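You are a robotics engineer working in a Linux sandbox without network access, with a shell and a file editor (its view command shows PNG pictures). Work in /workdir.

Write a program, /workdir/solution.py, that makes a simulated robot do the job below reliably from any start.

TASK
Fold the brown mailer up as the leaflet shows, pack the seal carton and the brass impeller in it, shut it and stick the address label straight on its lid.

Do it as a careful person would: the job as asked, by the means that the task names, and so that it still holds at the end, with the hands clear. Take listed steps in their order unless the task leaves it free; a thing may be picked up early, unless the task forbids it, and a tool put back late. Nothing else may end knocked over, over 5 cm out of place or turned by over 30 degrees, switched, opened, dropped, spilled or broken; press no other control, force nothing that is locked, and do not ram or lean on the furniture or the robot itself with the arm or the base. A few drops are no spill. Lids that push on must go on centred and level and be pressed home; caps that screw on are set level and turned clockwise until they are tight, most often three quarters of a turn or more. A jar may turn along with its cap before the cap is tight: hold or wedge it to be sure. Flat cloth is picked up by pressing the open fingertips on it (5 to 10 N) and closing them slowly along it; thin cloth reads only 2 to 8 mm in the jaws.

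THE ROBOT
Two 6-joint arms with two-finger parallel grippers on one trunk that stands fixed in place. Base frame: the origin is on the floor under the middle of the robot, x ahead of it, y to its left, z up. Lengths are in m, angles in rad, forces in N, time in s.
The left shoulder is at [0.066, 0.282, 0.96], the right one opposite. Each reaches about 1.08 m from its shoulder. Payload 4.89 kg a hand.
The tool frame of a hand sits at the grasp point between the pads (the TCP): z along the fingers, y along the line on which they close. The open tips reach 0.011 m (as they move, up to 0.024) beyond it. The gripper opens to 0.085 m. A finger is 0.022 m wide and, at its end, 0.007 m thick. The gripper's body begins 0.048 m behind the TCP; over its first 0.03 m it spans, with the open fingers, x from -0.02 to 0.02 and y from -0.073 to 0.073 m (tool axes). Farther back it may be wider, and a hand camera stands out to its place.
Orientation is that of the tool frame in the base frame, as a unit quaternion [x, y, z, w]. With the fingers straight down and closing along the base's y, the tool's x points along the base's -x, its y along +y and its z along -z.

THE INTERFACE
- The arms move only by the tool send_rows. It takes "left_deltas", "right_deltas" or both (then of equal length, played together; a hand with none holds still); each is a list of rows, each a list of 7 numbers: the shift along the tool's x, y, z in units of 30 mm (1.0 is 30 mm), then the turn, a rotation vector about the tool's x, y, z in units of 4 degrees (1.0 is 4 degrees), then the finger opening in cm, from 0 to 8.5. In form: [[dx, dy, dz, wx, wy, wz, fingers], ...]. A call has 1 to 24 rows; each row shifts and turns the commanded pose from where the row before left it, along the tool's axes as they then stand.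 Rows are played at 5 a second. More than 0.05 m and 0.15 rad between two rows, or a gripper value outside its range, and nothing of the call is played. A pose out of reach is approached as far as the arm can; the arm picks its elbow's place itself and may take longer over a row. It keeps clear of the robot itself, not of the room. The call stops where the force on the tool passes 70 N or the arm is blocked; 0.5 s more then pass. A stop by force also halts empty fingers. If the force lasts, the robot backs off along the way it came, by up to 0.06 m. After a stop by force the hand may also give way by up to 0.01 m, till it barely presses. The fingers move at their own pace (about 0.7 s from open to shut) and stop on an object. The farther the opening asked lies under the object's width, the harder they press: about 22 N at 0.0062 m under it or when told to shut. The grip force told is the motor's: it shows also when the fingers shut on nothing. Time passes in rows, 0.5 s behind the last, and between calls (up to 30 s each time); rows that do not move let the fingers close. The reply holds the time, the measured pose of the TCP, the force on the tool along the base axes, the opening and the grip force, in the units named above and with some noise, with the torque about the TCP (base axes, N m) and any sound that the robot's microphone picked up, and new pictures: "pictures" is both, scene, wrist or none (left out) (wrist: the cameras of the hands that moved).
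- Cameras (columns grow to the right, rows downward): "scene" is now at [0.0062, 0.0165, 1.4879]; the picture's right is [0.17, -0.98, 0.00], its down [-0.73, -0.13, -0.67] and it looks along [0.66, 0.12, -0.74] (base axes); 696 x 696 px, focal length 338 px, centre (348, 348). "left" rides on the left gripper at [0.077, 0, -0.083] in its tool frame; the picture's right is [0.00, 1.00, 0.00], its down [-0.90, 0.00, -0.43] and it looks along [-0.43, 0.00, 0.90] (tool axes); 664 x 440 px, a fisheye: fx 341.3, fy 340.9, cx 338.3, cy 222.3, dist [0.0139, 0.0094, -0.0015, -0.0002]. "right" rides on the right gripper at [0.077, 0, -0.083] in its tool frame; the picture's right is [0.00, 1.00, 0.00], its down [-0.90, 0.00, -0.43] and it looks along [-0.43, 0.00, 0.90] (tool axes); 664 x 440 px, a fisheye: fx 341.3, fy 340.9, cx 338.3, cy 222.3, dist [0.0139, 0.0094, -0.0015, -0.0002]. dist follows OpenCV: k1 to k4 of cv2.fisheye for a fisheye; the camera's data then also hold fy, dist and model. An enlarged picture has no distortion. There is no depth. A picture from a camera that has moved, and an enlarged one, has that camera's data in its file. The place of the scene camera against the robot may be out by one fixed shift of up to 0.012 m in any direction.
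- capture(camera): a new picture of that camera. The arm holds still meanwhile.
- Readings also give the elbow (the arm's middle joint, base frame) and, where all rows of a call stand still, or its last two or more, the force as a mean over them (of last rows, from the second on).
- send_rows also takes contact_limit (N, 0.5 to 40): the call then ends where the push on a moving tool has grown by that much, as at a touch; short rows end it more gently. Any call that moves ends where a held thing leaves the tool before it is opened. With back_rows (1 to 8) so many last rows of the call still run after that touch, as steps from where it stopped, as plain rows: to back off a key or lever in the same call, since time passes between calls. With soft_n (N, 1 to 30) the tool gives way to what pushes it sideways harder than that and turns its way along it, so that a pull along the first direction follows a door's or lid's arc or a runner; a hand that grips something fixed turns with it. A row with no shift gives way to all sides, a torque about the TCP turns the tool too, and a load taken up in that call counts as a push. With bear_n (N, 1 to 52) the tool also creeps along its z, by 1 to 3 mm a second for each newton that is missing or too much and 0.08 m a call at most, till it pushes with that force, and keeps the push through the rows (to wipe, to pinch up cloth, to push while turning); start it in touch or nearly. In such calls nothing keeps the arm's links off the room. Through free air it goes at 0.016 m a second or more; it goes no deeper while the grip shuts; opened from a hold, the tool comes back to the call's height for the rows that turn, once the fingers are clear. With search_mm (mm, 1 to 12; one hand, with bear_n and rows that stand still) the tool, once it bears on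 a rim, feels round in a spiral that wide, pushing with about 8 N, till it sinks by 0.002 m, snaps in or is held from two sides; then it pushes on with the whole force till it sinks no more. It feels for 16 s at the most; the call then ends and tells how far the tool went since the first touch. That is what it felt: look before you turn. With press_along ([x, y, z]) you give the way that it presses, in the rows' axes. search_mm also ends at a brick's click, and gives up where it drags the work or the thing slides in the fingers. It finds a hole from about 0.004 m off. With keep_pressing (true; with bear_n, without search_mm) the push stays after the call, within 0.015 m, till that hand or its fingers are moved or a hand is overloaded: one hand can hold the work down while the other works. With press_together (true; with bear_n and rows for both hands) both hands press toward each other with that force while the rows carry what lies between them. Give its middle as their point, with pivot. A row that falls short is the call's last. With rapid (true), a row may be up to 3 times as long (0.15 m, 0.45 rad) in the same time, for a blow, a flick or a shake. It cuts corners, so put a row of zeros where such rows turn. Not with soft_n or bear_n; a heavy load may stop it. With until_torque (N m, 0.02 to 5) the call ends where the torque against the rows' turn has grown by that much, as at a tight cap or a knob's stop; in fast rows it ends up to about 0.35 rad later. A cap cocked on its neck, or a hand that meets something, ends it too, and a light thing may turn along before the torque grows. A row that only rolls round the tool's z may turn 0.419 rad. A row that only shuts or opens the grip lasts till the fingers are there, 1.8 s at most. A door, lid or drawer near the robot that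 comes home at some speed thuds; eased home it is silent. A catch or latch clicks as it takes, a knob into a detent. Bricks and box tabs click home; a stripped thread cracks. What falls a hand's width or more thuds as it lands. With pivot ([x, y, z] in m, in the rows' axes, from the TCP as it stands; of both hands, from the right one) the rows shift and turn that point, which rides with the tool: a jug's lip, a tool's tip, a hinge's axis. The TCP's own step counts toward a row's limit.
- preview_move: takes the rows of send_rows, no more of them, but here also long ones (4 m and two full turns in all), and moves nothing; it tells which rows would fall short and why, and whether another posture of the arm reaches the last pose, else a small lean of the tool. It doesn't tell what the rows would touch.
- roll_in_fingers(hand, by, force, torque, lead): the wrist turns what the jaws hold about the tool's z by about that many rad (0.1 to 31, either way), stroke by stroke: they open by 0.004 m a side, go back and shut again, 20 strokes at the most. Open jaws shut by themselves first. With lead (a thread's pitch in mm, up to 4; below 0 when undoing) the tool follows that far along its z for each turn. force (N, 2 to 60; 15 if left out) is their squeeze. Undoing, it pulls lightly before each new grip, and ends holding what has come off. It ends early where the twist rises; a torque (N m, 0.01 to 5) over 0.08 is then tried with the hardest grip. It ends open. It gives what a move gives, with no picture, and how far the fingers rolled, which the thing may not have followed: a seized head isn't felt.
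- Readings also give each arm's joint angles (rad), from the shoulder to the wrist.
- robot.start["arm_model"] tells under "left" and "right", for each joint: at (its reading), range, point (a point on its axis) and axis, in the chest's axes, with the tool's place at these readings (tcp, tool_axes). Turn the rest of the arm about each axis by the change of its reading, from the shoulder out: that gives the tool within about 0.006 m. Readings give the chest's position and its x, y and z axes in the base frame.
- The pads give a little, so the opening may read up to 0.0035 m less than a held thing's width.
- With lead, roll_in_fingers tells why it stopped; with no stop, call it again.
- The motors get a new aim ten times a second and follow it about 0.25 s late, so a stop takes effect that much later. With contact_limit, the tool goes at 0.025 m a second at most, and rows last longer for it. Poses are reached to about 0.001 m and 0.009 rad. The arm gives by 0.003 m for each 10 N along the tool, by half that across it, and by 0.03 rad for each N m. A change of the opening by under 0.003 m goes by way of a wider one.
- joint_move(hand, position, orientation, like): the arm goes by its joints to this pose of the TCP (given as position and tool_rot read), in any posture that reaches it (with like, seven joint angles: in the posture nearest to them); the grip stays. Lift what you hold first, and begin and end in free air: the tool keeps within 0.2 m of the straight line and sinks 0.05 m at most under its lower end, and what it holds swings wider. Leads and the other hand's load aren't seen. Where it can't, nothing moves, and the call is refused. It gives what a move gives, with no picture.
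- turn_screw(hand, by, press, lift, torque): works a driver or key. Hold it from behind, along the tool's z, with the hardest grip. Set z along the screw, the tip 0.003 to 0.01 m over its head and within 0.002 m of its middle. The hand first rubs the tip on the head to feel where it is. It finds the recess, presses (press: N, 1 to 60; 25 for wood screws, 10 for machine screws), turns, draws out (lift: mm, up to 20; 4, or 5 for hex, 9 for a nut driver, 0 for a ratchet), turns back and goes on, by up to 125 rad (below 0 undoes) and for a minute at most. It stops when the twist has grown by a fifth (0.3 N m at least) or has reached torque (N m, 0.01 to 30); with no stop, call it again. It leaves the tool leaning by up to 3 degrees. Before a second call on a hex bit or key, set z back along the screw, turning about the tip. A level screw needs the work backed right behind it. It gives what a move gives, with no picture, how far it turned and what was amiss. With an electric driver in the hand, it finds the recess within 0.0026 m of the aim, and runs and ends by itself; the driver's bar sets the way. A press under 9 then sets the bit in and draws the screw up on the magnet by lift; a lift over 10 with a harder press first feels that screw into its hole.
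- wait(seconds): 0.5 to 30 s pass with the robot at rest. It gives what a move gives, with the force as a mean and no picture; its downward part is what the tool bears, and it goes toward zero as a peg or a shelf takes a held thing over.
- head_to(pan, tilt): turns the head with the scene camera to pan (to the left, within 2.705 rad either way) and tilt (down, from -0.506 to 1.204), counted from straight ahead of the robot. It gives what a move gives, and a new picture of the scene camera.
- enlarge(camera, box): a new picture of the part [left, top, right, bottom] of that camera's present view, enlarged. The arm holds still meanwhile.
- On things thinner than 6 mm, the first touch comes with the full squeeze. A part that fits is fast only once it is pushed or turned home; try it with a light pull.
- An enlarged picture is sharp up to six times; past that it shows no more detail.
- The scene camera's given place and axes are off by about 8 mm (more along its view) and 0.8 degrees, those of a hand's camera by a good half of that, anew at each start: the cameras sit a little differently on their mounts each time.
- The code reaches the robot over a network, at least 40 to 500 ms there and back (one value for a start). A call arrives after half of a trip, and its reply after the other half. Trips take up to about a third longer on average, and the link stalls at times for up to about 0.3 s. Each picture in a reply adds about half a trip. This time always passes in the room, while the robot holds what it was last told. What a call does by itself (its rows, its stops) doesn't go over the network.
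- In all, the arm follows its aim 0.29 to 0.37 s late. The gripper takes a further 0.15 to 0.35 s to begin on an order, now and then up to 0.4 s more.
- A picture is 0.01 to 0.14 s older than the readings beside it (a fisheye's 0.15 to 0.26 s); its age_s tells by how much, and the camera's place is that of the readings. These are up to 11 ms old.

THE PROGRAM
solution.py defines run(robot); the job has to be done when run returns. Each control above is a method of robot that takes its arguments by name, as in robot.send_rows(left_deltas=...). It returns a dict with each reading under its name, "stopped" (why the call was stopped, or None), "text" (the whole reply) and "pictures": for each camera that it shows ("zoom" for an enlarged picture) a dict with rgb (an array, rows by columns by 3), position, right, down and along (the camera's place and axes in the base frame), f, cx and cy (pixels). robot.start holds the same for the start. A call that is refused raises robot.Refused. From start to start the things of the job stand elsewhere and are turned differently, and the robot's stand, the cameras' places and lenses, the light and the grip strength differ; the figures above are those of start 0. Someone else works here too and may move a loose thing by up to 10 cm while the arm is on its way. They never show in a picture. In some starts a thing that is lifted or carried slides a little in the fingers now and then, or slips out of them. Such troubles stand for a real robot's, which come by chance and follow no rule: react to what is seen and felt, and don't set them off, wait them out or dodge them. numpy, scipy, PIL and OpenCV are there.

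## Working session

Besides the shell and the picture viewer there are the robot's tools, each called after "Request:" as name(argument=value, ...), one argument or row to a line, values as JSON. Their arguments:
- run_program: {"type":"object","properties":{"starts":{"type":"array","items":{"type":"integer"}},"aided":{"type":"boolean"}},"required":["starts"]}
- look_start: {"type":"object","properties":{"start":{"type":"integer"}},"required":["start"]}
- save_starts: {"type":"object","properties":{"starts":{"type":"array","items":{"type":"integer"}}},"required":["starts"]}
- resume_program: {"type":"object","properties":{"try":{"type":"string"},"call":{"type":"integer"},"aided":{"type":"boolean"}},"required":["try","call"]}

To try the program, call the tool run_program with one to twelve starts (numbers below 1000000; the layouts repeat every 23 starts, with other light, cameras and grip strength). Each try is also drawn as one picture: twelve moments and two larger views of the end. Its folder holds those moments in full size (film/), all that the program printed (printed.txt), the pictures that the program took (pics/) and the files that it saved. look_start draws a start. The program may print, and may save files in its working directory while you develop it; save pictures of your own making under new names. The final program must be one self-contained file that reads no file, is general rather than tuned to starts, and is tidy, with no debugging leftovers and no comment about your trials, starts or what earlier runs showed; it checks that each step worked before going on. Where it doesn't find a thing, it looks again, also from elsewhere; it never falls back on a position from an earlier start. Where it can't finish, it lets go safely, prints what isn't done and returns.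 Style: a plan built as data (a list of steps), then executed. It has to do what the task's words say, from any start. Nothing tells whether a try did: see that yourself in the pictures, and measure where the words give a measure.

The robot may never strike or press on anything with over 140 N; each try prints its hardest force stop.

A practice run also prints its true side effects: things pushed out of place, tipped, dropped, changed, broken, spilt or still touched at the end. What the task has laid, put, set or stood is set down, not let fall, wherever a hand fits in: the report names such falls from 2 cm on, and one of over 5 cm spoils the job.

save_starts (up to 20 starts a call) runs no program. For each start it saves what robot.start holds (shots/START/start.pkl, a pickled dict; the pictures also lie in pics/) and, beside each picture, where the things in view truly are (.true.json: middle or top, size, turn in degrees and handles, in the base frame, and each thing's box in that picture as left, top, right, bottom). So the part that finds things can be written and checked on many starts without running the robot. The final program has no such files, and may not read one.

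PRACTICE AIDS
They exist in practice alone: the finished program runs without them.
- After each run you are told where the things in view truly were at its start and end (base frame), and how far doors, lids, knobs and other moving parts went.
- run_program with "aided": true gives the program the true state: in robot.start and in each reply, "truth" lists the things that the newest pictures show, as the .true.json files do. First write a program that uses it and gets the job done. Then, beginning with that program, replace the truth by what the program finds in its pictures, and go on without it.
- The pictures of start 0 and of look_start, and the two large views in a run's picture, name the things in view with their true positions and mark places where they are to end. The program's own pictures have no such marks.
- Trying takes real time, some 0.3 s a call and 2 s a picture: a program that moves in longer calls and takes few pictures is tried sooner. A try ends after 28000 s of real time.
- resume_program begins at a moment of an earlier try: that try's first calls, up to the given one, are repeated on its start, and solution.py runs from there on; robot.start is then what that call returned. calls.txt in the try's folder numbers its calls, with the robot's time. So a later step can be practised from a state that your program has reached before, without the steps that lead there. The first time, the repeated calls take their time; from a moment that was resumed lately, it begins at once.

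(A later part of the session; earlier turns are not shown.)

```bash
cd /workdir && cat dev/see.py dev/route.py
```

```text
# ---------------------------------------------------------------- shapes of the things

def rectangle(x0, x1, y0, y1): return [(x0, y0), (x1, y0), (x1, y1), (x0, y1)]


def blank_panels():
    """name: (panel it hangs on, outline, a point of the crease, direction of the crease)"""
    ear = vec((89.9, 59.3), (139, 59.3), (141.7, 62), (141.7, 101), (119, 115), (89.9, 117))
    wing = vec((81.8, 120.3), (99.8, 126.6), (118.6, 142), (135.2, 167.3), (135.2, 203.5), (81.8, 222))
    tuck = [(-77, 229), (77, 229), (77, 268), (71.5, 278.5), (61, 284.7), (-61, 284.7), (-71.5, 278.5), (-77, 268)]
    panels = {'floor': (None, rectangle(-93.2, 93.2, -56.5, 56.5), (0, 0), (1, 0)),
              'front': ('floor', rectangle(-89.9, 89.9, -119.4, -56.5), (0, -56.5), (-1, 0)),
              'back': ('floor', rectangle(-89.9, 89.9, 56.5, 119.4), (0, 56.5), (1, 0)),
              'lid': ('back', rectangle(-81.8, 81.8, 119.4, 229), (0, 119.4), (1, 0)),
              'tuck': ('lid', tuck, (0, 229), (1, 0))}
    for side, s in zip(HANDS, (-1, 1)):
        for name, parent, outline in (
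                ('front ear', 'front', ear * (1, -1)), ('back ear', 'back', ear), ('wing', 'lid', wing),
                ('outer', 'floor', rectangle(93.2, 156.3, -57.8, 57.8)),
                ('top', side + ' outer', rectangle(156.3, 163.2, -54.5, 54.5)),
                ('inner', side + ' top', [(163.2, -54), (224.4, -51), (224.4, 51), (163.2, 54)])):
            panels[f'{side} {name}'] = parent, vec(*outline) * (s, 1), (s * outline[0][0], 0), (0, -s)
    return panels


PANELS = blank_panels()


def frame_of(state): return Frame(state['x'], state['y'], state['yaw'])
def at_height(outline, z): return np.c_[outline, np.full(len(outline), z)]


def mailer(state, eye):
    """The faces that the panels turn towards the eye; state holds the place and the angle of each crease."""
    frame = frame_of(state)
    placed, faces = {None: (frame.axes, frame.point([0, 0, 1.5]))}, []
    for name, (parent, outline, pivot, crease) in PANELS.items():
        axes, origin = placed[parent]
        fold, pivot = turn(vec(*crease, 0) * state.get(name, 0)), vec(*pivot, 0)
        axes, origin = placed[name] = axes @ fold, origin + axes @ (pivot - fold @ pivot)
        side = np.tanh((eye - origin - axes[:, :2] @ outline[0]) @ axes[:, 2] / 20)
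        faces.append(at_height(outline, 1.5 * side) @ axes.T + origin)
    return faces


def carton(state, eye):
    """The printed field on its top."""
    return [frame_of(state).point(at_height(rectangle(-20.5, 20.5, -32, 32), 19))]


def impeller(state, eye):
    ring = np.c_[cosd(np.arange(0, 360, 20)), sind(np.arange(0, 360, 20))]
    return [frame_of(state).point(at_height(r * ring, z)) for r, z in ((26, 2), (24, 9), (19, 17))]


def label(state, eye):
    return [frame_of(state).point(at_height(rectangle(-47.5, 47.5, -47.5, 47.5), state['z']))]


def held_label(state, eye):
    """The label as it hangs in the fingers: its middle lies beside and beyond their tips, and it may be askew or swung."""
    flat = at_height(rectangle(-47.5, 47.5, -47.5, 47.5), 0) @ turn_z(state['askew']).T + (state['beside'], state['beyond'], 0)
    return [state['hand'][:3] + flat @ (tool_axes(state['hand']) @ turn([90, 0, 0]) @ turn([0, 180, 0]) @ turn([state['swing'], 0, 0])).T]


# ---------------------------------------------------------------- seeing

class Picture:
    """A picture, its colours measured against those of the table top."""

    def __init__(self, data, camera, mounts, table_colours):
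        self.data, self.camera, self.mounts = data, camera, mounts
        rgb = cv2.GaussianBlur(np.asarray(data['rgb'], np.float32), (0, 0), 1.0) + 2
        if camera not in table_colours:
            table_colours[camera] = self.table_colour(rgb)
        red, green, blue = np.moveaxis(rgb / table_colours[camera], 2, 0)
        r, b = np.log(red / green), np.log(blue / green)
        self.yellow, self.light = (red + green) / 2 - blue, green
        self.table = (r < 0.12) & (abs(b - r / 4) < 0.13) & (green > 0.25)
        self.card = (r > 0.24) & (r < 0.62) & (b < r / 2 - 0.2) & (b > -0.36)
        self.orange = (r > 0.62) & (b < -0.2)
        self.brass = (r < 0.62) & (b < -0.36)
        plain = (r > 0.12) & (abs(b - r / 2) < 0.2)
        self.white, self.dark = plain & (green > 1.1), ~self.table & (green < 0.6) & (b > 0)
        self.warm = self.card | self.orange | self.brass
        self.pale = ~self.warm & ~self.dark & (~self.table | (green > 1.3))

    def table_colour(self, rgb):
        colours = self.read(rgb, table_grid(640, 1000, -300, 500, 6)).reshape(-1, 3)
        colours = colours[colours[:, 1] > 45]
        tint = np.log(colours / colours[:, 1:2]) @ [2, 0, 1]
        return np.median(colours[tint < np.percentile(tint, 40)], axis=0)

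    def place(self):
        """The camera's place and axes, set right by what is known of its mount."""
        axes, error = np.array([self.data[k] for k in ('right', 'down', 'along')]).T, self.mounts[self.camera]
        return 1000 * vec(*self.data['position']) + axes @ error[:3], axes @ turn(error[3:])

    def project(self, points):
        (eye, axes), d = self.place(), self.data
        x, y, z = np.moveaxis((points - eye) @ axes, -1, 0)
        scale = 1 / np.maximum(z, 1)
        if d.get('dist') is not None:
            r = np.hypot(x, y) + 1e-9
            angle = np.arctan2(r, z)
            scale = angle * np.polyval([*d['dist'][::-1], 1], np.minimum(angle, 1.5) ** 2) / r
        fy = d['fy'] if d.get('dist') is not None else d['f']
        return np.stack([d['cx'] + d['f'] * scale * x, d['cy'] + fy * scale * y], -1) - 0.5

    def read(self, layer, points): return sample(layer, self.project(points))

    def outline(self, faces):
        """Pixels covered by the faces."""
        mask = np.zeros(self.table.shape, np.uint8)
        for face in faces:
            rim = np.linspace(face, np.roll(face, -1, 0), 4, endpoint=False, axis=1).reshape(-1, 3)
            rim = [np.round(np.clip(self.project(rim), -3e3, 3e3) * 8).astype(np.int32)]
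            cv2.polylines(cv2.fillPoly(mask, rim, 1, shift=3), rim, True, 1, shift=3)
        return mask


def sample(layer, pixels):
    return cv2.remap(layer.astype(np.float32), np.clip(pixels, -3e3, 3e3).astype(np.float32), None, cv2.INTER_LINEAR)


def table_grid(x0, x1, y0, y1, step, z=0):
    x, y = np.meshgrid(np.arange(x0, x1 + step / 2, step), np.arange(y0, y1 + step / 2, step), indexing='ij')
    return np.dstack([x, y, np.full(x.shape, TABLE + z)])


def grown(mask, pixels): return cv2.dilate(mask.astype(np.uint8), cv2.getStructuringElement(cv2.MORPH_ELLIPSE, (2 * pixels + 1,) * 2))


Look = namedtuple('Look', 'shape height size likeness ring surround spacing inside contrast', defaults=(10, None, 2, None, None))
MAILER = Look(mailer, 3, 380, lambda p: 1. * p.card - p.table, spacing=4, inside=lambda p: p.card, contrast=lambda p: p.yellow)
CARTON = Look(carton, 19, 54, lambda p: 2. * p.pale - 1, ring=4, surround=lambda p: 1. * p.warm - p.pale)
IMPELLER = Look(impeller, 8, 60, lambda p: 1. * p.brass - p.table - p.card - p.white - p.orange)
LABEL = Look(label, 75, 85, lambda p: 1. * p.white - p.dark - 0.2 * p.table, inside=lambda p: p.white, contrast=lambda p: p.light)
HELD_LABEL = LABEL._replace(shape=held_label, inside=lambda p: p.pale, contrast=lambda p: p.pale * 1.)
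LABEL_ON_CARD = LABEL._replace(inside=lambda p: ~p.card & ~p.table & (p.light > 1), contrast=lambda p: p.light - 3 * p.yellow)


def search(look, state, picture, reach, yaws, step):
    """Lay the thing's stencil over the picture within reach of its supposed place. Gives the best score and state."""
    n, m = int(look.size / step), int(reach / step)
    x, y, span = state['x'], state['y'], (n + m) * step
    pixels = picture.project(table_grid(x - span, x + span, y - span, y + span, step, look.height))
    within = sample(look.likeness(picture), pixels)
    around = sample(look.surround(picture), pixels) if look.surround else -within
    eye, best = picture.place()[0], (-np.inf, state)
    for yaw in yaws:
        stencil = np.zeros((2 * n + 1,) * 2, np.uint8)
        for face in look.shape({**state, 'yaw': yaw}, eye):
            cast = eye + (face - eye) * (eye[2] - TABLE - look.height) / (eye[2] - face[:, 2:])
            cv2.fillPoly(stencil, [np.round(((cast[:, 1::-1] - (y, x)) / step + n) * 8).astype(np.int32)], 1, shift=3)
        ring = grown(stencil, int(round(look.ring / step))) - stencil
        scores = sum(cv2.matchTemplate(layer, np.float32(part / part.sum() / 2), cv2.TM_CCORR)
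                     for layer, part in ((within, stencil), (around, ring)))
        _, score, _, (j, i) = cv2.minMaxLoc(scores)
        if score > best[0]:
            best = score, {**state, 'x': x + (i - m) * step, 'y': y + (j - m) * step, 'yaw': yaw}
    return best


Edges = namedtuple('Edges', 'mix normals seen against')


def seen_edges(look, state, picture, reach):
    """Seek the thing's outline across the place where it is supposed to be.

    For each point found: its mix of the shape's corners, the outline's normal and the distance along it.
    Also counts the points at which the picture plainly shows something else."""
    faces = look.shape(state, picture.place()[0])
    corners, mask = np.vstack(faces), picture.outline(faces)
    stations, first = [], 0
    for face in faces:
        u, v = picture.project(face).T
        sense, ring = np.sign(u @ np.roll(v, -1) - v @ np.roll(u, -1)), first + np.arange(len(face))
        for a, b in zip(ring, np.roll(ring, -1)):
            count = int(np.linalg.norm(corners[a] - corners[b]) / look.spacing)
            stations += [(a, b, (i + 1) / (count + 1), sense) for i in range(count)]
        first += len(face)
    a, b, t, sense = np.array(stations).T
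    a, b = np.eye(len(corners))[a.astype(int)], np.eye(len(corners))[b.astype(int)]
    mix = a + t[:, None] * (b - a)
    pixels = picture.project(mix @ corners)
    along = picture.project((mix + 0.01 * (b - a)) @ corners) - pixels
    normals = along[:, ::-1] * (1, -1) * (sense / (np.linalg.norm(along, axis=1) + 1e-9))[:, None]

    def across(layer, offsets): return sample(layer, pixels[:, None] + normals[:, None] * vec(*offsets)[:, None])

    free = (across(1 - mask, (3, 5, 7)).min(1) > 0.9) & (across(mask, (-2, -4)).min(1) > 0.9)
    offsets, each = np.arange(-reach, reach + 0.1, 0.5), np.arange(len(mix))
    inside, contrast = look.inside(picture), look.contrast(picture)
    drop = across(contrast, offsets - 1) - across(contrast, offsets + 1)
    valid = (across(inside, offsets - 3) > 0.5) & (across(contrast, offsets + 3) < 0.6 * across(contrast, offsets - 3))
    peak = np.clip(np.argmax(drop * valid, axis=1), 1, len(offsets) - 2)
    before, top, after = (drop[each, peak + k] for k in (-1, 0, 1))
    found = free & valid[each, peak] & (top > np.maximum(before, after))
    shift = offsets[peak] + 0.25 * (after - before) / np.maximum(2 * top - before - after, 1e-6)
    wrong = (across(picture.table, (-4, -6)).min(1) > 0.5) | (across(inside, (5, 7)).min(1) > 0.5)
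    return Edges(mix[found], normals[found], ((pixels * normals).sum(1) + shift)[found], (free & wrong & ~found).sum())


def fit(look, state, pictures, loose, cameras=(), reaches=(20, 12, 7, 4, 4)):
    """Fit the entries of state named in loose (name: likely error), and the cameras' mounts, to the outlines.

    Gives the share of the outline that agrees, in the picture where it is least, and the state."""
    state, mounts, n = dict(state), pictures[0].mounts, len(loose)
    spread = np.concatenate([list(loose.values())] + [MOUNT_ERROR[c] for c in cameras])
    prior = np.concatenate([[state.get(k, 0.) for k in loose], np.zeros(6 * len(cameras))])
    values = np.concatenate([prior[:n]] + [mounts[c] for c in cameras])

    def misses(values):
        state.update(zip(loose, values))
        mounts.update(zip(cameras, values[n:].reshape(-1, 6)))
        return [(p.project(e.mix @ np.vstack(look.shape(state, p.place()[0]))) * e.normals).sum(1) - e.seen
                for p, e in zip(pictures, edges)]

    for reach in reaches:
        edges = [seen_edges(look, state, p, reach) for p in pictures]
        miss = np.concatenate(misses(values))
        slopes = np.array([(np.concatenate(misses(values + d)) - miss) / 1e-3 for d in np.diag(1e-3 * spread)]).T
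        change = np.zeros(len(values))
        for _ in range(8):
            weighted = slopes.T / (1 + ((miss + slopes @ change) / (reach / 3)) ** 2) ** 2 / 4
            change = -np.linalg.solve(weighted @ slopes + np.eye(len(values)), weighted @ miss + (values - prior) / spread)
        values = values + change * spread
        final = misses(values)
    return min((abs(miss) < 3).sum() / max(len(miss) + e.against, 40) for miss, e in zip(final, edges)), state


def swept(state, picture, crease):
    """The state with that angle of the crease which covers the most card and the least table."""
    likeness, eye = MAILER.likeness(picture), picture.place()[0]
    angles = np.arange(-10, 125, 5)
    scores = [(picture.outline(mailer({**state, crease: a}, eye)) * likeness).sum() - 4 * abs(a - state[crease]) for a in angles]
    return {**state, crease: float(angles[np.argmax(scores)])}


def table_edge(pictures):
    """The near edge of the table as a frame at y = 0, from pictures taken over the table; None if it isn't seen."""
    grid = table_grid(480, 720, -250, 450, 2)
    green = np.max([p.read(p.table, grid) for p in pictures], axis=0) > 0.5
    green = cv2.morphologyEx(green.astype(np.uint8), cv2.MORPH_OPEN, np.ones((7, 3)))
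    x, y = grid[green.argmax(0), 0, 0][green.any(0)] - 1, grid[0, green.any(0), 1]
    lines = [abs(x - slope * y - offset) < 2.5 for slope in np.arange(-0.1, 0.1, 0.004) for offset in range(500, 700, 2)]
    on_line = max(lines, key=np.sum)
    if on_line.sum() < 80:
        return None
    slope, offset = np.polyfit(y[on_line], x[on_line], 1)
    return Frame(offset, 0, -np.degrees(slope))


MOUNT_ERROR = {'scene': vec(6, 6, 15, .5, .5, .5), 'left': vec(3, 3, 5, .3, .3, .3), 'right': vec(3, 3, 5, .3, .3, .3)}


class Eyes:
    """Takes pictures and keeps what is known about the three cameras."""

    def __init__(self, robot):
        self.robot, self.colours = robot, {}
        self.mounts = {camera: np.zeros(6) for camera in MOUNT_ERROR}
        self.scene = self.wrap(robot.start['pictures'].get('scene') or robot.capture(camera='scene')['pictures']['scene'], 'scene')

    def wrap(self, data, camera): return Picture(data, camera, self.mounts, self.colours)

    def take(self, camera):
        picture = self.wrap(self.robot.capture(camera=camera)['pictures'][camera], camera)
        if camera == 'scene':
            self.scene = picture
        return picture

    def close_up(self, points, margin=18):
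        """An enlarged picture of the scene round these points."""
        pixels, size = self.scene.project(points), self.scene.table.shape[0]
        half = int(np.clip(np.ptp(pixels, axis=0).max() / 2 + margin, 58, size / 2))
        u, v = (int(np.clip(c, half, size - half)) for c in (pixels.min(0) + pixels.max(0)) / 2)
        return self.wrap(self.robot.enlarge(camera='scene', box=[u - half, v - half, u + half, v + half])['pictures']['zoom'], 'scene')


# ---------------------------------------------------------------- sliding the flat blank about

MIDDLE = vec(0, 60)
NOTCH_PAIRS = vec(((-141.7, 57.8), (141.7, 57.8)), ((-141.7, 57.8), (141.7, -57.8)), ((-141.7, -57.8), (141.7, 57.8)),
                  ((-81.8, 222), (141.7, -57.8)), ((-141.7, -57.8), (81.8, 222)))
RIM = np.vstack([np.linspace(o, np.roll(o, -1, 0), 2, endpoint=False).reshape(-1, 2)
                 for name, (_, o, _, _) in PANELS.items() if name.split()[-1] in ('front', 'tuck', 'ear', 'wing', 'inner')])
HAND_ROOM = vec((-240, 0), (-270, 80), (-285, 150), (-240, 200), (-140, 290))
OVERHANG, LAST_PULL = 22, 25


def overreach(hand, xy):
    """How far a place lies beyond the easy reach of an upright hand."""
    return np.linalg.norm(xy - vec(-20, 450 if hand == 'left' else -450), axis=-1) - 985


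def laid(points, places):
    """Table coordinates of the blank's points when it lies at these places (x, y, yaw)."""
    x, y, yaw = np.moveaxis(places, -1, 0)[..., None]
    return np.stack([x + points[:, 0] * sind(yaw) + points[:, 1] * cosd(yaw),
                     y - points[:, 0] * cosd(yaw) + points[:, 1] * sind(yaw)], -1)


def between(start, end, count):
    """Places on the way from start to end, the blank's middle going straight."""
    def offset(place): return laid(MIDDLE[None], place * (0, 0, 1))[..., 0, :] @ np.eye(2, 3)
    way = np.linspace(start + offset(start), end + offset(end), count, axis=-2)
    return way - offset(way)


class Table:
    """The table's near edge and what room there is on it."""

    def __init__(self, edge, pictures, blank, feeder):
        self.edge, self.feeder, grid = edge, feeder, table_grid(300, 1300, -600, 700, 4)
        free = edge.local(grid)[..., 1] < 12
        for p in pictures:
            covered = grown(p.outline(mailer(blank, p.place()[0])), 5) & ~p.dark
            free |= p.read(p.table | covered, grid) > 0.5
        taken = cv2.morphologyEx((~free).astype(np.uint8), cv2.MORPH_OPEN, np.ones((3, 3)))
        self.clearance = 4 * (cv2.distanceTransform(1 - taken, cv2.DIST_L2, 5) - cv2.distanceTransform(taken, cv2.DIST_L2, 5))

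    def room(self, xy):
        cells = np.clip(np.round((xy - (300, -600)) / 4), 0, vec(*self.clearance.shape) - 1).astype(int)
        return self.clearance[cells[..., 0], cells[..., 1]]

    def inland(self, xy): return (xy - self.edge.origin[:2]) @ self.edge.axes[:2, 1]

    def working_place(self, along, inland=OVERHANG):
        return (self.edge.origin + along[..., None] * -self.edge.axes[:, 0] + inland * self.edge.axes[:, 1]) * (1, 1, 0) + (0, 0, self.edge.yaw)

    def stroke_costs(self, start, end):
        """How awkward it is to slide the blank from start to end, for each pair of notches."""
        def short(values, wanted): return (np.maximum(wanted - values, 0) ** 2).mean(-1)
        way = between(start, end, 8)
        common = 20 + short(self.room(laid(RIM, way)).min(-1), 28) + short(self.inland(laid(MIDDLE[None], way))[..., 0], 70)
        common = common + np.abs(end - start) @ (0.03, 0.03, 0.05)
        costs = []
        for pair in NOTCH_PAIRS:
            tips = laid(pair + 12 * np.sign(pair), way)
            line = tips[..., 0, :] - tips[..., 1, :]
            tips = np.where((line[..., 4, 1] > 0)[..., None, None, None], tips, tips[..., ::-1, :])
            line = tips[..., 0, :] - tips[..., 1, :]
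            cost = common + 20 * short(-abs(np.degrees(np.arctan2(line[..., 0], line[..., 1]))), -52)
            cost = cost + 5 * short(self.inland(tips).min(-1), 28)
            for i, hand in enumerate(HANDS):
                cost = cost + 5 * short(-overreach(hand, tips[..., i, :]), 15)
                cost = cost + short(np.linalg.norm(tips[..., i, :] - self.feeder, axis=-1), 135)
            costs.append(cost)
        advance = self.inland(laid(NOTCH_PAIRS[0], start)) - self.inland(laid(NOTCH_PAIRS[0], end))
        sideways = abs(end - start)[..., 1:2]
        costs[0] = costs[0] + 5 * short(advance, 0) + short(1.5 * advance.mean(-1, keepdims=True) + 20, sideways)
        return np.stack(costs, -1)

    def route(self, start):
        """The first stroke (pair of notches, end) of the best way to a working place at the edge, and if it is the last."""
        chance, best = np.random.default_rng(0), (np.inf,)
        for stops in range(3):
            centre, spread = vec(50, *(760, 50, 0) * stops), vec(70, *(70, 90, 70) * stops)
            for _ in range(4 + 6 * stops):
                trials = centre + spread * chance.normal(size=(300, len(centre)))
                goal, ready = self.working_place(trials[:, 0]), self.working_place(trials[:, 0], OVERHANG + LAST_PULL)
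                places = [np.tile(start, (300, 1)), *np.swapaxes(trials[:, 1:].reshape(300, stops, 3), 0, 1), ready]
                strokes = [self.stroke_costs(a, b) for a, b in zip(places, places[1:])]
                room = np.linalg.norm(laid(np.r_[HAND_ROOM, HAND_ROOM * (-1, 1)], goal) - self.feeder, axis=-1).min(-1)
                cost = (sum(s[:, 1:].min(1) + 40 for s in strokes[:-1]) + strokes[-1][:, 0] + 0.3 * np.maximum(110 - room, 0) ** 2
                        + np.maximum(30 - self.room(laid(RIM, goal)).min(-1), 0) ** 2 + (trials[:, 0] - 50) ** 2 / 250)
                order = np.argsort(cost)
                i, elite = order[0], trials[order[:20]]
                if cost[i] < best[0]:
                    best = (cost[i], 1 + strokes[0][i, 1:].argmin(), places[1][i], False) if stops else (cost[i], 0, goal[i], True)
                centre, spread = elite.mean(0), 1.2 * elite.std(0) + 1
            if best[0] < 100 + 70 * stops:
                break
        self.cost = best[0]
        return NOTCH_PAIRS[best[1]], best[2], best[3]
```

```bash
cd /workdir && sed -n 1,400p dev/steps.py
```

```text
# ---------------------------------------------------------------- what is known of the things

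class Job:
    """The robot, and the things as they were last seen."""

    def __init__(self, robot):
        self.robot, self.arms, self.eyes = robot, Arms(robot), Eyes(robot)
        self.box = self.table = self.held = None
        self.places = {}
        self.attempt = 0

    def find_box(self, expected={}):
        """Look where the mailer is and how its creases stand, above all those whose expected angles are given."""
        loose = {'x': 8, 'y': 8, 'yaw': 4, **{c: 4 for c in ('back', 'lid') if c in self.box}, **dict.fromkeys(expected, 15)}
        for reach in (0, 130, 300):
            state = {**self.box, **expected}
            if reach:
                state = search(MAILER, state, self.eyes.take('scene'), reach, state['yaw'] + np.arange(-48, 49, 6), 5)[1]
            picture = self.eyes.close_up(np.vstack(mailer(state, self.eyes.scene.place()[0])))
            for crease in expected:
                state = swept(state, picture, crease)
            agreement, state = fit(MAILER, state, [picture], loose)
            if agreement > 0.75:
                self.box, self.arms.frame = state, frame_of(state)
                return state
        raise Failed('the mailer does not look as it should')

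    def box_has_moved(self):
        before, now = place_of(self.box), place_of(self.find_box())
        return np.abs((now - before) * (1, 1, 3)).max() > 6

    def find(self, look, pictures, reach):
        """Seek a loose thing within reach of where it was last seen. True if it was found."""
        state = self.places.get(look) or {'x': 820, 'y': 50, 'yaw': 0, 'z': LABEL.height}
        yaws = {CARTON: np.arange(-90, 90, 15), IMPELLER: [0], LABEL: np.arange(-45, 45, 10)}[look]
        score, state, picture = max(((*search(look, state, p, reach, yaws, 3), p) for p in pictures), key=lambda hit: hit[0])
        if look is LABEL:
            score, state = fit(look, state, [picture], {'x': 8, 'y': 8, 'yaw': 8}, reaches=(10, 6, 4, 4))
            found = score > 0.85
        else:
            score, state = search(look, state, picture, 8, state['yaw'] + np.arange(-12, 13, 2) * (look is CARTON), 1)
            found = score > (0.6 if look is CARTON else 0.45)
        if found:
            self.places[look] = state
        return found

    def find_anywhere(self, look):
        """Seek a thing all over the table: with the hands out of the way, then from above with a hand's camera."""
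        self.places.pop(look, None)
        hand = 'left' if look is LABEL else 'right'
        for view in (but(ASIDE, y=-150), but(ASIDE, x=420, y=-100), pose(330, 130, 230, az=-45), pose(250, 0, 230, az=-20)):
            self.arms.go(hand, sided(hand, view), still=2)
            half = table_grid(600, 1050, *((50, 600) if hand == 'left' else (-450, 100)), 50).reshape(-1, 3)
            if self.find(look, [self.eyes.take(hand), self.eyes.close_up(half)], 550):
                return
        raise Failed(f'the {look.shape.__name__} is nowhere to be seen')


def place_of(state): return vec(state['x'], state['y'], state['yaw'])
def sided(hand, p): return p if hand == 'right' else mirrored(p)
def both(*path): return {hand: [sided(hand, p) for p in path] for hand in HANDS}
def go(job, hand, *path, **options): return job.arms.go(hand, *(sided(hand, p) for p in path), **options)
def holds_card(job, hand): return 1 < job.arms.gap(hand) < 6


PARK = pose(190, -70, 130, az=-110, lx=20, ly=-15)
ASIDE = pose(290, -70, 150, az=-100, lx=15, ly=-10)


def survey(job):
    """Find the blank, set the three cameras right against each other on it, and map the table."""
    arms, eyes = job.arms, job.eyes
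    if job.attempt:
        arms.frame = Frame(600, 50)
        arms.move(both(pose(400, 0, 250)))
        job.robot.head_to(pan=0.1, tilt=0.8)
        eyes.take('scene')
    pictures = [eyes.scene]
    score, box = search(MAILER, {'x': 800, 'y': 60}, eyes.scene, 330, range(-180, 180, 6), 6)
    if score < 0.35:
        return False
    middle = frame_of(box).point([*MIDDLE, 0])
    arms.frame, views = Frame(np.clip(middle[0], 720, 780), np.clip(middle[1], 0, 150)), []
    for view in (pose(230, 0, 200, az=0), pose(190, -40, 230), pose(150, 0, 170, az=-180)):
        arms.move(both(view), still=2)
        views += [eyes.take(hand) for hand in HANDS]
        pictures += [eyes.take('scene')]
    views += [eyes.close_up(np.vstack(mailer(box, eyes.scene.place()[0])), margin=30)]
    agreement, job.box = fit(MAILER, box, views, {'x': 30, 'y': 30, 'yaw': 10}, list(MOUNT_ERROR), (40, 25, 12, 7, 4, 4))
    edge, pictures = table_edge(views[:2] + views[4:6]), pictures[::-1] + views[:6]
    if agreement < 0.8 or edge is None:
        return False
    for look in (LABEL, CARTON, IMPELLER):
        if not job.find(look, pictures[3:4] + views[look is not LABEL:6:2], 550):
            job.find_anywhere(look)
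    job.table = Table(edge, pictures, job.box, frame_of(job.places[LABEL]).point([0, 25, 0])[:2])
    return True


# ---------------------------------------------------------------- folding the tray

def lies_ready(job):
    return (abs(job.table.inland(place_of(job.box)[:2]) - OVERHANG) < 6 and abs(job.box['yaw'] - job.table.edge.yaw) < 2)


def slide_blank(job):
    """One stroke towards the edge, with a fingertip in each of two notches of the outline."""
    arms = job.arms
    if lies_ready(job):
        return True
    start = place_of(job.box)
    notches, end, last = job.table.route(start)
    stops = [start, end + LAST_PULL * job.table.edge.axes[:, 1], end] if last else [start, end]
    way = np.vstack([between(a, b, 3 + int(abs(b - a)[2] / 8))[1:] for a, b in zip(stops, stops[1:])])
    notches = notches[np.argsort(-laid(notches, (start + end) / 2)[:, 1])]
    az = 90 * round(-1 - (start[2] + end[2]) / 180)
    half_tip = vec(7, 11) if az % 180 else vec(11, 7)

    def tips(*path):
        return {hand: [arms.frame.from_base(Frame(*place).to_base(pose(*(notch + np.sign(notch) * (half_tip + room)), z, az)))
                       for place, room, z in path] for hand, notch in zip(HANDS, notches)}

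    arms.move({hand: [but(arms.aim(hand), z=max(arms.aim(hand)[2], 110))] + path
               for hand, path in tips((start, 6, 110), (start, 6, 35)).items()})
    if job.box_has_moved():
        return False
    start = place_of(job.box)
    if not arms.move(tips((start, 6, 14), (start, 6, 1)), step=15, still=1):
        on_table = job.table.inland(laid(notches, np.r_[[start], way])).min() > 25
        bearing = dict(bear_n=4, keep_pressing=True) if on_table else {}
        arms.move(tips((start, 6, 1)), still=2, **bearing)
        z = np.mean([arms.aim(hand)[2] for hand in HANDS])
        arms.move(tips(*[(place, 0.6, z) for place in (start, *way)]), step=14, swing=4, still=1, **bearing)
        arms.move(tips((end, 4, 3), (end, 4, 40)))
        job.box.update(x=end[0], y=end[1], yaw=end[2])
    job.find_box()
    return lies_ready(job)


def behind_tuck(angle):
    """A leaning fingertip under the far end of the lid, which stands at this angle to the table."""
    off, lower = np.interp(angle, [0, 30, 60, 90], [28, 24, 17, 9]), np.interp(angle, [30, 90], [0, 12])
    out, lean = np.interp(angle, [25, 60], [200, 190]), np.interp(angle, [25, 60], [2, 15])
    return pose(54, 56.5 + out * cosd(angle) + off * sind(angle), 1.5 + out * sind(angle) - off * cosd(angle) - lower,
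                az=lean - 180, lx=np.interp(angle, [30, 90], [58, 48]), ly=lean)


def behind_back_wall(angle, x=35, height=48):
    return pose(x, 56.5 + height * cosd(angle) + 11 * sind(angle), 1.5 + height * sind(angle) - 11 * cosd(angle),
                az=-160, lx=np.interp(angle, [90, 135], [35, 25]), ly=np.interp(angle, [90, 135], [32, 0]))


def come_behind_lid(job):
    start = min(job.box['back'] - 12, 58)
    go(job, 'right', pose(170, 60, 150, az=-180, lx=45), pose(150, 170, 150, az=-180, lx=50), but(behind_tuck(start), dx=100, dy=10),
       but(behind_tuck(start), dy=10), *map(behind_tuck, np.linspace(start + 12, 94, 3)), still=1)


def raise_back(job):
    """Tip the blank over the edge to get a finger under the lid, hold the floor down and bend the back wall well over."""
    arms, tipping = job.arms, pose(0, -100, 16, ly=-50)
    if job.box.get('back', 0) < 35:
        ready = pose(110, 262, 30, az=-178, lx=58, ly=2)
        arms.move({'left': [but(tipping, z=70), but(tipping, z=30)], 'right': [pose(130, 200, 90, az=-180, lx=40), but(ready, dz=15)]})
        job.find_box()
        if not lies_ready(job):
            return False
        arms.move({'left': [tipping], 'right': [ready]})
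        arms.go('left', but(tipping, z=-11), step=8)
        arms.go('right', but(ready, x=54, y=255), step=20)
        arms.go('left', tipping, pose(0, -90, 40, ly=-55), pose(-15, 2, 45, ly=-66), pose(-15, 2, 24, ly=-66), step=20)
        arms.go('left', pose(-15, 2, 12, ly=-66), step=4)
        if not arms.press('left', 30):
            return False
        arms.go('right', *map(behind_tuck, range(25, 91, 13)), step=30)
    else:
        come_behind_lid(job)
    arms.go('right', behind_back_wall(93, 50, 170), behind_back_wall(95, 45, 100), behind_back_wall(95), step=30)
    arms.go('right', *map(behind_back_wall, (110, 128)), step=15)
    arms.go('right', *map(behind_back_wall, (140, 150, 157)), step=8, still=2)
    arms.wait(15)
    arms.go('right', *map(behind_back_wall, (140, 120, 100, 80, 65)), step=12)
    arms.go('right', but(behind_back_wall(60), x=175, dy=10, dz=20), pose(220, 60, 140, az=-135, lx=20))
    return job.find_box({'back': 83, 'lid': 0})['back'] > 70


def under_front_wall(angle, overlap=14):
    """A fingertip, leaning by 45 degrees, that bears the front wall at this angle."""
    wall, finger = vec(cosd(angle), sind(angle)), vec(1, 1) / np.sqrt(2)
    touch = 62.9 * wall - overlap * (finger if angle < 45 else wall)
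    out, z = vec(56.5, 1.5) + touch + 1.5 * wall[::-1] * (1, -1) + 11 * finger * (1, -1)
    return pose(22, -out, z, ly=-45)


def raise_front(job):
    """Hold the floor down and bend the overhanging front wall up and over."""
    arms, start = job.arms, job.box.get('front', 0) - 8
    arms.move({'left': [pose(-60, -30, 80, lx=-28, ly=-20), pose(-20, 20, 30, lx=-28, ly=-12), pose(-20, 20, 13, lx=-28, ly=-12)],
               'right': [pose(200, 0, 140, az=-135, lx=20), pose(120, -150, 80, ly=-45), pose(30, -150, 10, ly=-45)]})
    if not arms.press('left', 35):
        return False
    arms.go('right', but(under_front_wall(start), dy=-25), *map(under_front_wall, np.linspace(start, 90, 8)),
            *(under_front_wall(a, 13) for a in (105, 120, 132)), step=15, still=8)
    arms.go('right', *map(under_front_wall, (110, 85, 60)), pose(50, -105, 90, ly=-40), PARK, ASIDE)
    return job.find_box({'front': 72})['front'] > 45


GRIP = pose(45, -56.5, 22, az=0, lx=18)


def leave_front_wall(job, hand):
    free = but(sided(hand, job.arms.aim(hand)), gap=24)
    go(job, hand, free, still=2)
    go(job, hand, drawn_back(free, 75), but(PARK, az=-60), ASIDE)


def hold_front(job, hand):
    """Take the front wall in one hand and set the other hand free."""
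    arms, free, ready = job.arms, other(hand), but(GRIP, dy=-10, gap=60)
    go(job, hand, but(PARK, az=-60), but(drawn_back(ready, 85), dx=25), drawn_back(ready, 60), ready)
    go(job, hand, but(GRIP, gap=14), still=2)
    go(job, hand, GRIP, still=4)
    if not holds_card(job, hand):
        leave_front_wall(job, hand)
        job.find_box({'front': 72})
        return False
    if arms.aim(free)[1] > -30:
        arms.go(free, but(arms.aim(free), dz=20))
        go(job, free, pose(60, -5, 110, lx=28, ly=-12), PARK, ASIDE)
    else:
        leave_front_wall(job, free)
    job.box['front'] = 90
    job.find_box()
    return True


def fold_ears(job, hand):
    """Sweep the two ears of this side in, far past square."""
    def at(end, x, y, z, bearing):
        return pose(x, end * y, z, az=-180 + end * bearing, lx=55 * cosd(bearing), ly=end * 55 * sind(bearing))

    ears = {f'{hand} front ear': -1, f'{hand} back ear': 1}
    go(job, hand, PARK)
    for ear, end in ears.items():
        if job.box.get(ear, 0) < 70:
            go(job, hand, *(at(end, *p) for p in ((165, 100, 45, 30), (130, 80, 17, 30), (126, 52, 17, 20), (112, 32, 18, 5),
                                                  (92, 24, 20, -10), (72, 27, 22, -20), (61, 37, 22, -25))), step=25, still=4)
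            go(job, hand, *(at(end, *p) for p in ((72, 24, 24, -20), (125, 16, 28, 0), (175, 0, 45, 0))))
    go(job, hand, PARK, ASIDE)
    box = job.find_box(dict.fromkeys(ears, 88))
    return min(box[ear] for ear in ears) >= 70


def right_back_wall(job):
    """Push the back wall upright again, so that its ears come to lie inside the side walls."""
    go(job, 'right', PARK)
    come_behind_lid(job)
    go(job, 'right', behind_tuck(80), but(behind_tuck(80), x=190), PARK, ASIDE)
    return job.find_box({'back': 83})['back'] > 76


def under_side(angle, overlap=22):
    """A leaning fingertip under the front edge of the side flap, which stands at this angle."""
    off = np.interp(angle, [0, 30, 60, 90], [17, 18, 16, 13])
    return pose(93.2 + 104 * cosd(angle) + off * sind(angle), -52 + 0.707 * overlap,
                1.5 + 104 * sind(angle) - off * cosd(angle) - 0.707 * overlap, ly=-45)


def roll_side(job, hand):
    """Raise a side flap, roll it over the ears between the open fingers, and press its tabs into their slots."""
    arms, flap = job.arms, [f'{hand} {part}' for part in ('outer', 'top', 'inner')]

    def jaws(x, z, lean, gap, y=0, ly=0):
        return pose(x + gap / 2 * cosd(lean), y, z - gap / 2 * sind(lean), lx=lean, ly=ly, gap=gap)

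    def off_table(p): return but(p, dy=min(0, -14 - job.table.inland(arms.frame.point(sided(hand, p)[:3])[:2])) * (p[2] < 10))

    low = off_table(but(under_side(-3, 20), dz=-15))
    go(job, hand, PARK, pose(200, -90, 40, ly=-45), but(low, dy=-30), low)
    go(job, hand, *(off_table(under_side(a)) for a in (0, 12, 25, 40, 55, 70, 87)), step=20)
    go(job, hand, jaws(104, 104, 10, 0, -25, -30), jaws(104, 104, 12, 70, -25, -30), step=15, still=2)
    go(job, hand, jaws(84, 102, 20, 70, -8, -10), jaws(65, 94, 20, 70), jaws(50, 82, 20, 70), step=20)
    go(job, hand, jaws(45, 62, 15, 62), jaws(50, 42, 8, 48), jaws(62, 34, 0, 36, 10, -15), step=10)
    clicks, pinch = arms.clicks, pose(89.8, 24, 21, ly=-35, gap=6.5)
    for _ in range(4):
        go(job, hand, pose(86, 22, 26, ly=-35, gap=24), pinch, step=8, still=3)
        if arms.gap(hand) > 10.4:
            go(job, hand, but(pinch, dz=5, gap=0), still=3)
            go(job, hand, pinch, still=2)
        arms.press(hand, 50)
        arms.go(hand, but(arms.aim(hand), gap=10), still=6, bear_n=50, keep_pressing=True, push=-UP)
        if arms.clicks > clicks:
            break
    arms.go(hand, but(arms.aim(hand), gap=30, dz=20), still=1)
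    go(job, hand, pose(89.8, 0, 100, ly=-20, gap=30), PARK, ASIDE)
    job.box.update(dict.fromkeys(flap, 90))
    job.find_box({flap[0]: 90})
    return arms.clicks > clicks and job.box[flap[0]] > 80


def push_inland(job, hand):
    """Push the tray wholly onto the table and let go of it."""
    job.arms.go(hand, but(job.arms.aim(hand), dy=60), step=14)
    job.box.update(zip('xy', job.arms.frame.point([0, 60, 0])))
    job.arms.frame = frame_of(job.box)
    leave_front_wall(job, hand)
    return job.table.inland(place_of(job.find_box())[:2]) > 60


# ---------------------------------------------------------------- packing

Packing = namedtuple('Packing', 'width x az')
PACKING = {CARTON: Packing(48, -12, -90), IMPELLER: Packing(52, 23, -52)}
LANE = 260


def local_place(job, look):
    x, y, _ = job.arms.frame.local([*place_of(job.places[look])[:2], 0])
    return x, y, job.places[look]['yaw'] - job.arms.frame.yaw


def in_box(job, look):
    x, y, _ = local_place(job, look)
    return abs(x) < 70 and abs(y) < 40


def draw_nearer(job, look):
    """Hook the fingers behind a thing that lies too far off and draw it over the table."""
    arms, (x, y, _) = job.arms, local_place(job, look)
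    others = [local_place(job, k)[:2] for k in PACKING if k is not look] + [(100, 70)]

    def way(bearing): return vec(cosd(bearing), sind(bearing))
    def room(bearing): return min(np.linalg.norm(vec(x, y) + d * way(bearing) - p) for p in others for d in (40, 70, 100))

    bearing = max(range(-110, -39, 10), key=lambda b: min(room(b), 130) - abs(b + 75) / 10)
    hook = pose(*(vec(x, y) - 58 * way(bearing)), 9, bearing, *(35 * way(bearing)), gap=24)
    shift = (55 + overreach('right', place_of(job.places[look])[:2]) + 32) * way(bearing)
    arms.go('right', but(hook, z=60), but(hook, z=35))
    arms.go('right', hook, contact_limit=6)
    arms.go('right', but(hook, dx=shift[0], dy=shift[1]), step=10)
    arms.go('right', but(hook, dx=0.9 * shift[0], dy=0.9 * shift[1], z=60))
    job.places[look].update(zip('xy', arms.frame.point([*(vec(x, y) + shift - 25 * way(bearing)), 0])))


def hover_over(job, look):
    """Bring the open hand over a thing, within reach and in plain sight. Gives the pose for gripping it."""
    arms = job.arms
    for _ in range(6):
        x, y, yaw = local_place(job, look)
        beyond = overreach('right', place_of(job.places[look])[:2])
        az = (yaw - 90 + 150) % 180 - 150 if look is CARTON else -20
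        above = pose(x, y - 1.2 * max(beyond, 0), 100, az, gap=PACKING[look].width + 24)
        arms.go('right', *[but(above, x=max(x, LANE), y=v) for v in (-20, above[1]) if arms.aim('right')[1] < 0], above, still=2)
        if not job.find(look, [job.eyes.take('right')], 140):
            arms.go('right', but(above, x=max(x, LANE)), ASIDE)
            job.find_anywhere(look)
        elif overreach('right', place_of(job.places[look])[:2]) > 0:
            draw_nearer(job, look)
        elif np.hypot(*(vec(*local_place(job, look)) - (x, y, yaw))[:2]) < 20:
            x, y, yaw = local_place(job, look)
            return but(above, x=x, y=y, z=4, daz=((yaw - az) % 180 - 90) * (look is CARTON))
    raise Failed(f'the {look.shape.__name__} is not to be reached')


def pack(job, look):
    """Pick a thing up, carry it low to the tray, set it down inside and look that it lies there."""
    arms, (width, x, az) = job.arms, PACKING[look]

    def held(): return abs(arms.gap('right') - width) < 6

    grip = hover_over(job, look)
    arms.go('right', but(grip, z=32))
    if not arms.go('right', but(grip, z=10), contact_limit=6):
        arms.go('right', but(grip, gap=width - 9), still=3)
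    grip, put = but(grip, gap=width - 9), pose(x, 2, 7, az=az, gap=width - 9)
    lane = max(grip[0], LANE)
    for path in ([but(grip, z=30)], [but(grip, x=lane, z=30), but(put, x=lane, z=30), but(put, x=190, z=30)],
                 [but(put, x=165, z=84), but(put, z=84), but(put, z=20)]):
        if held():
            arms.go('right', *path, step=35)
    if held():
        arms.go('right', but(put, z=3), contact_limit=4)
        free = opened(but(arms.aim('right'), dz=1), width + 8)
        arms.go('right', free, still=2)
        if look is CARTON:
            nudge = but(free, x=-41, z=21, lx=22, gap=60)
            arms.go('right', nudge, step=10, still=1)
            arms.go('right', but(nudge, x=-20, z=60, lx=10))
    else:
        arms.go('right', opened(arms.aim('right'), width + 8), still=1)
    arms.go('right', but(arms.aim('right'), z=110), still=2)
    job.places[look].update(zip('xy', job.arms.frame.point(arms.aim('right')[:3])))
    found = job.find(look, [job.eyes.take('right')], 70)
    arms.go('right', but(arms.aim('right'), x=max(arms.aim('right')[0], LANE)), ASIDE)
    if not found:
        job.find_anywhere(look)
    job.find_box()
    return in_box(job, look)
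```

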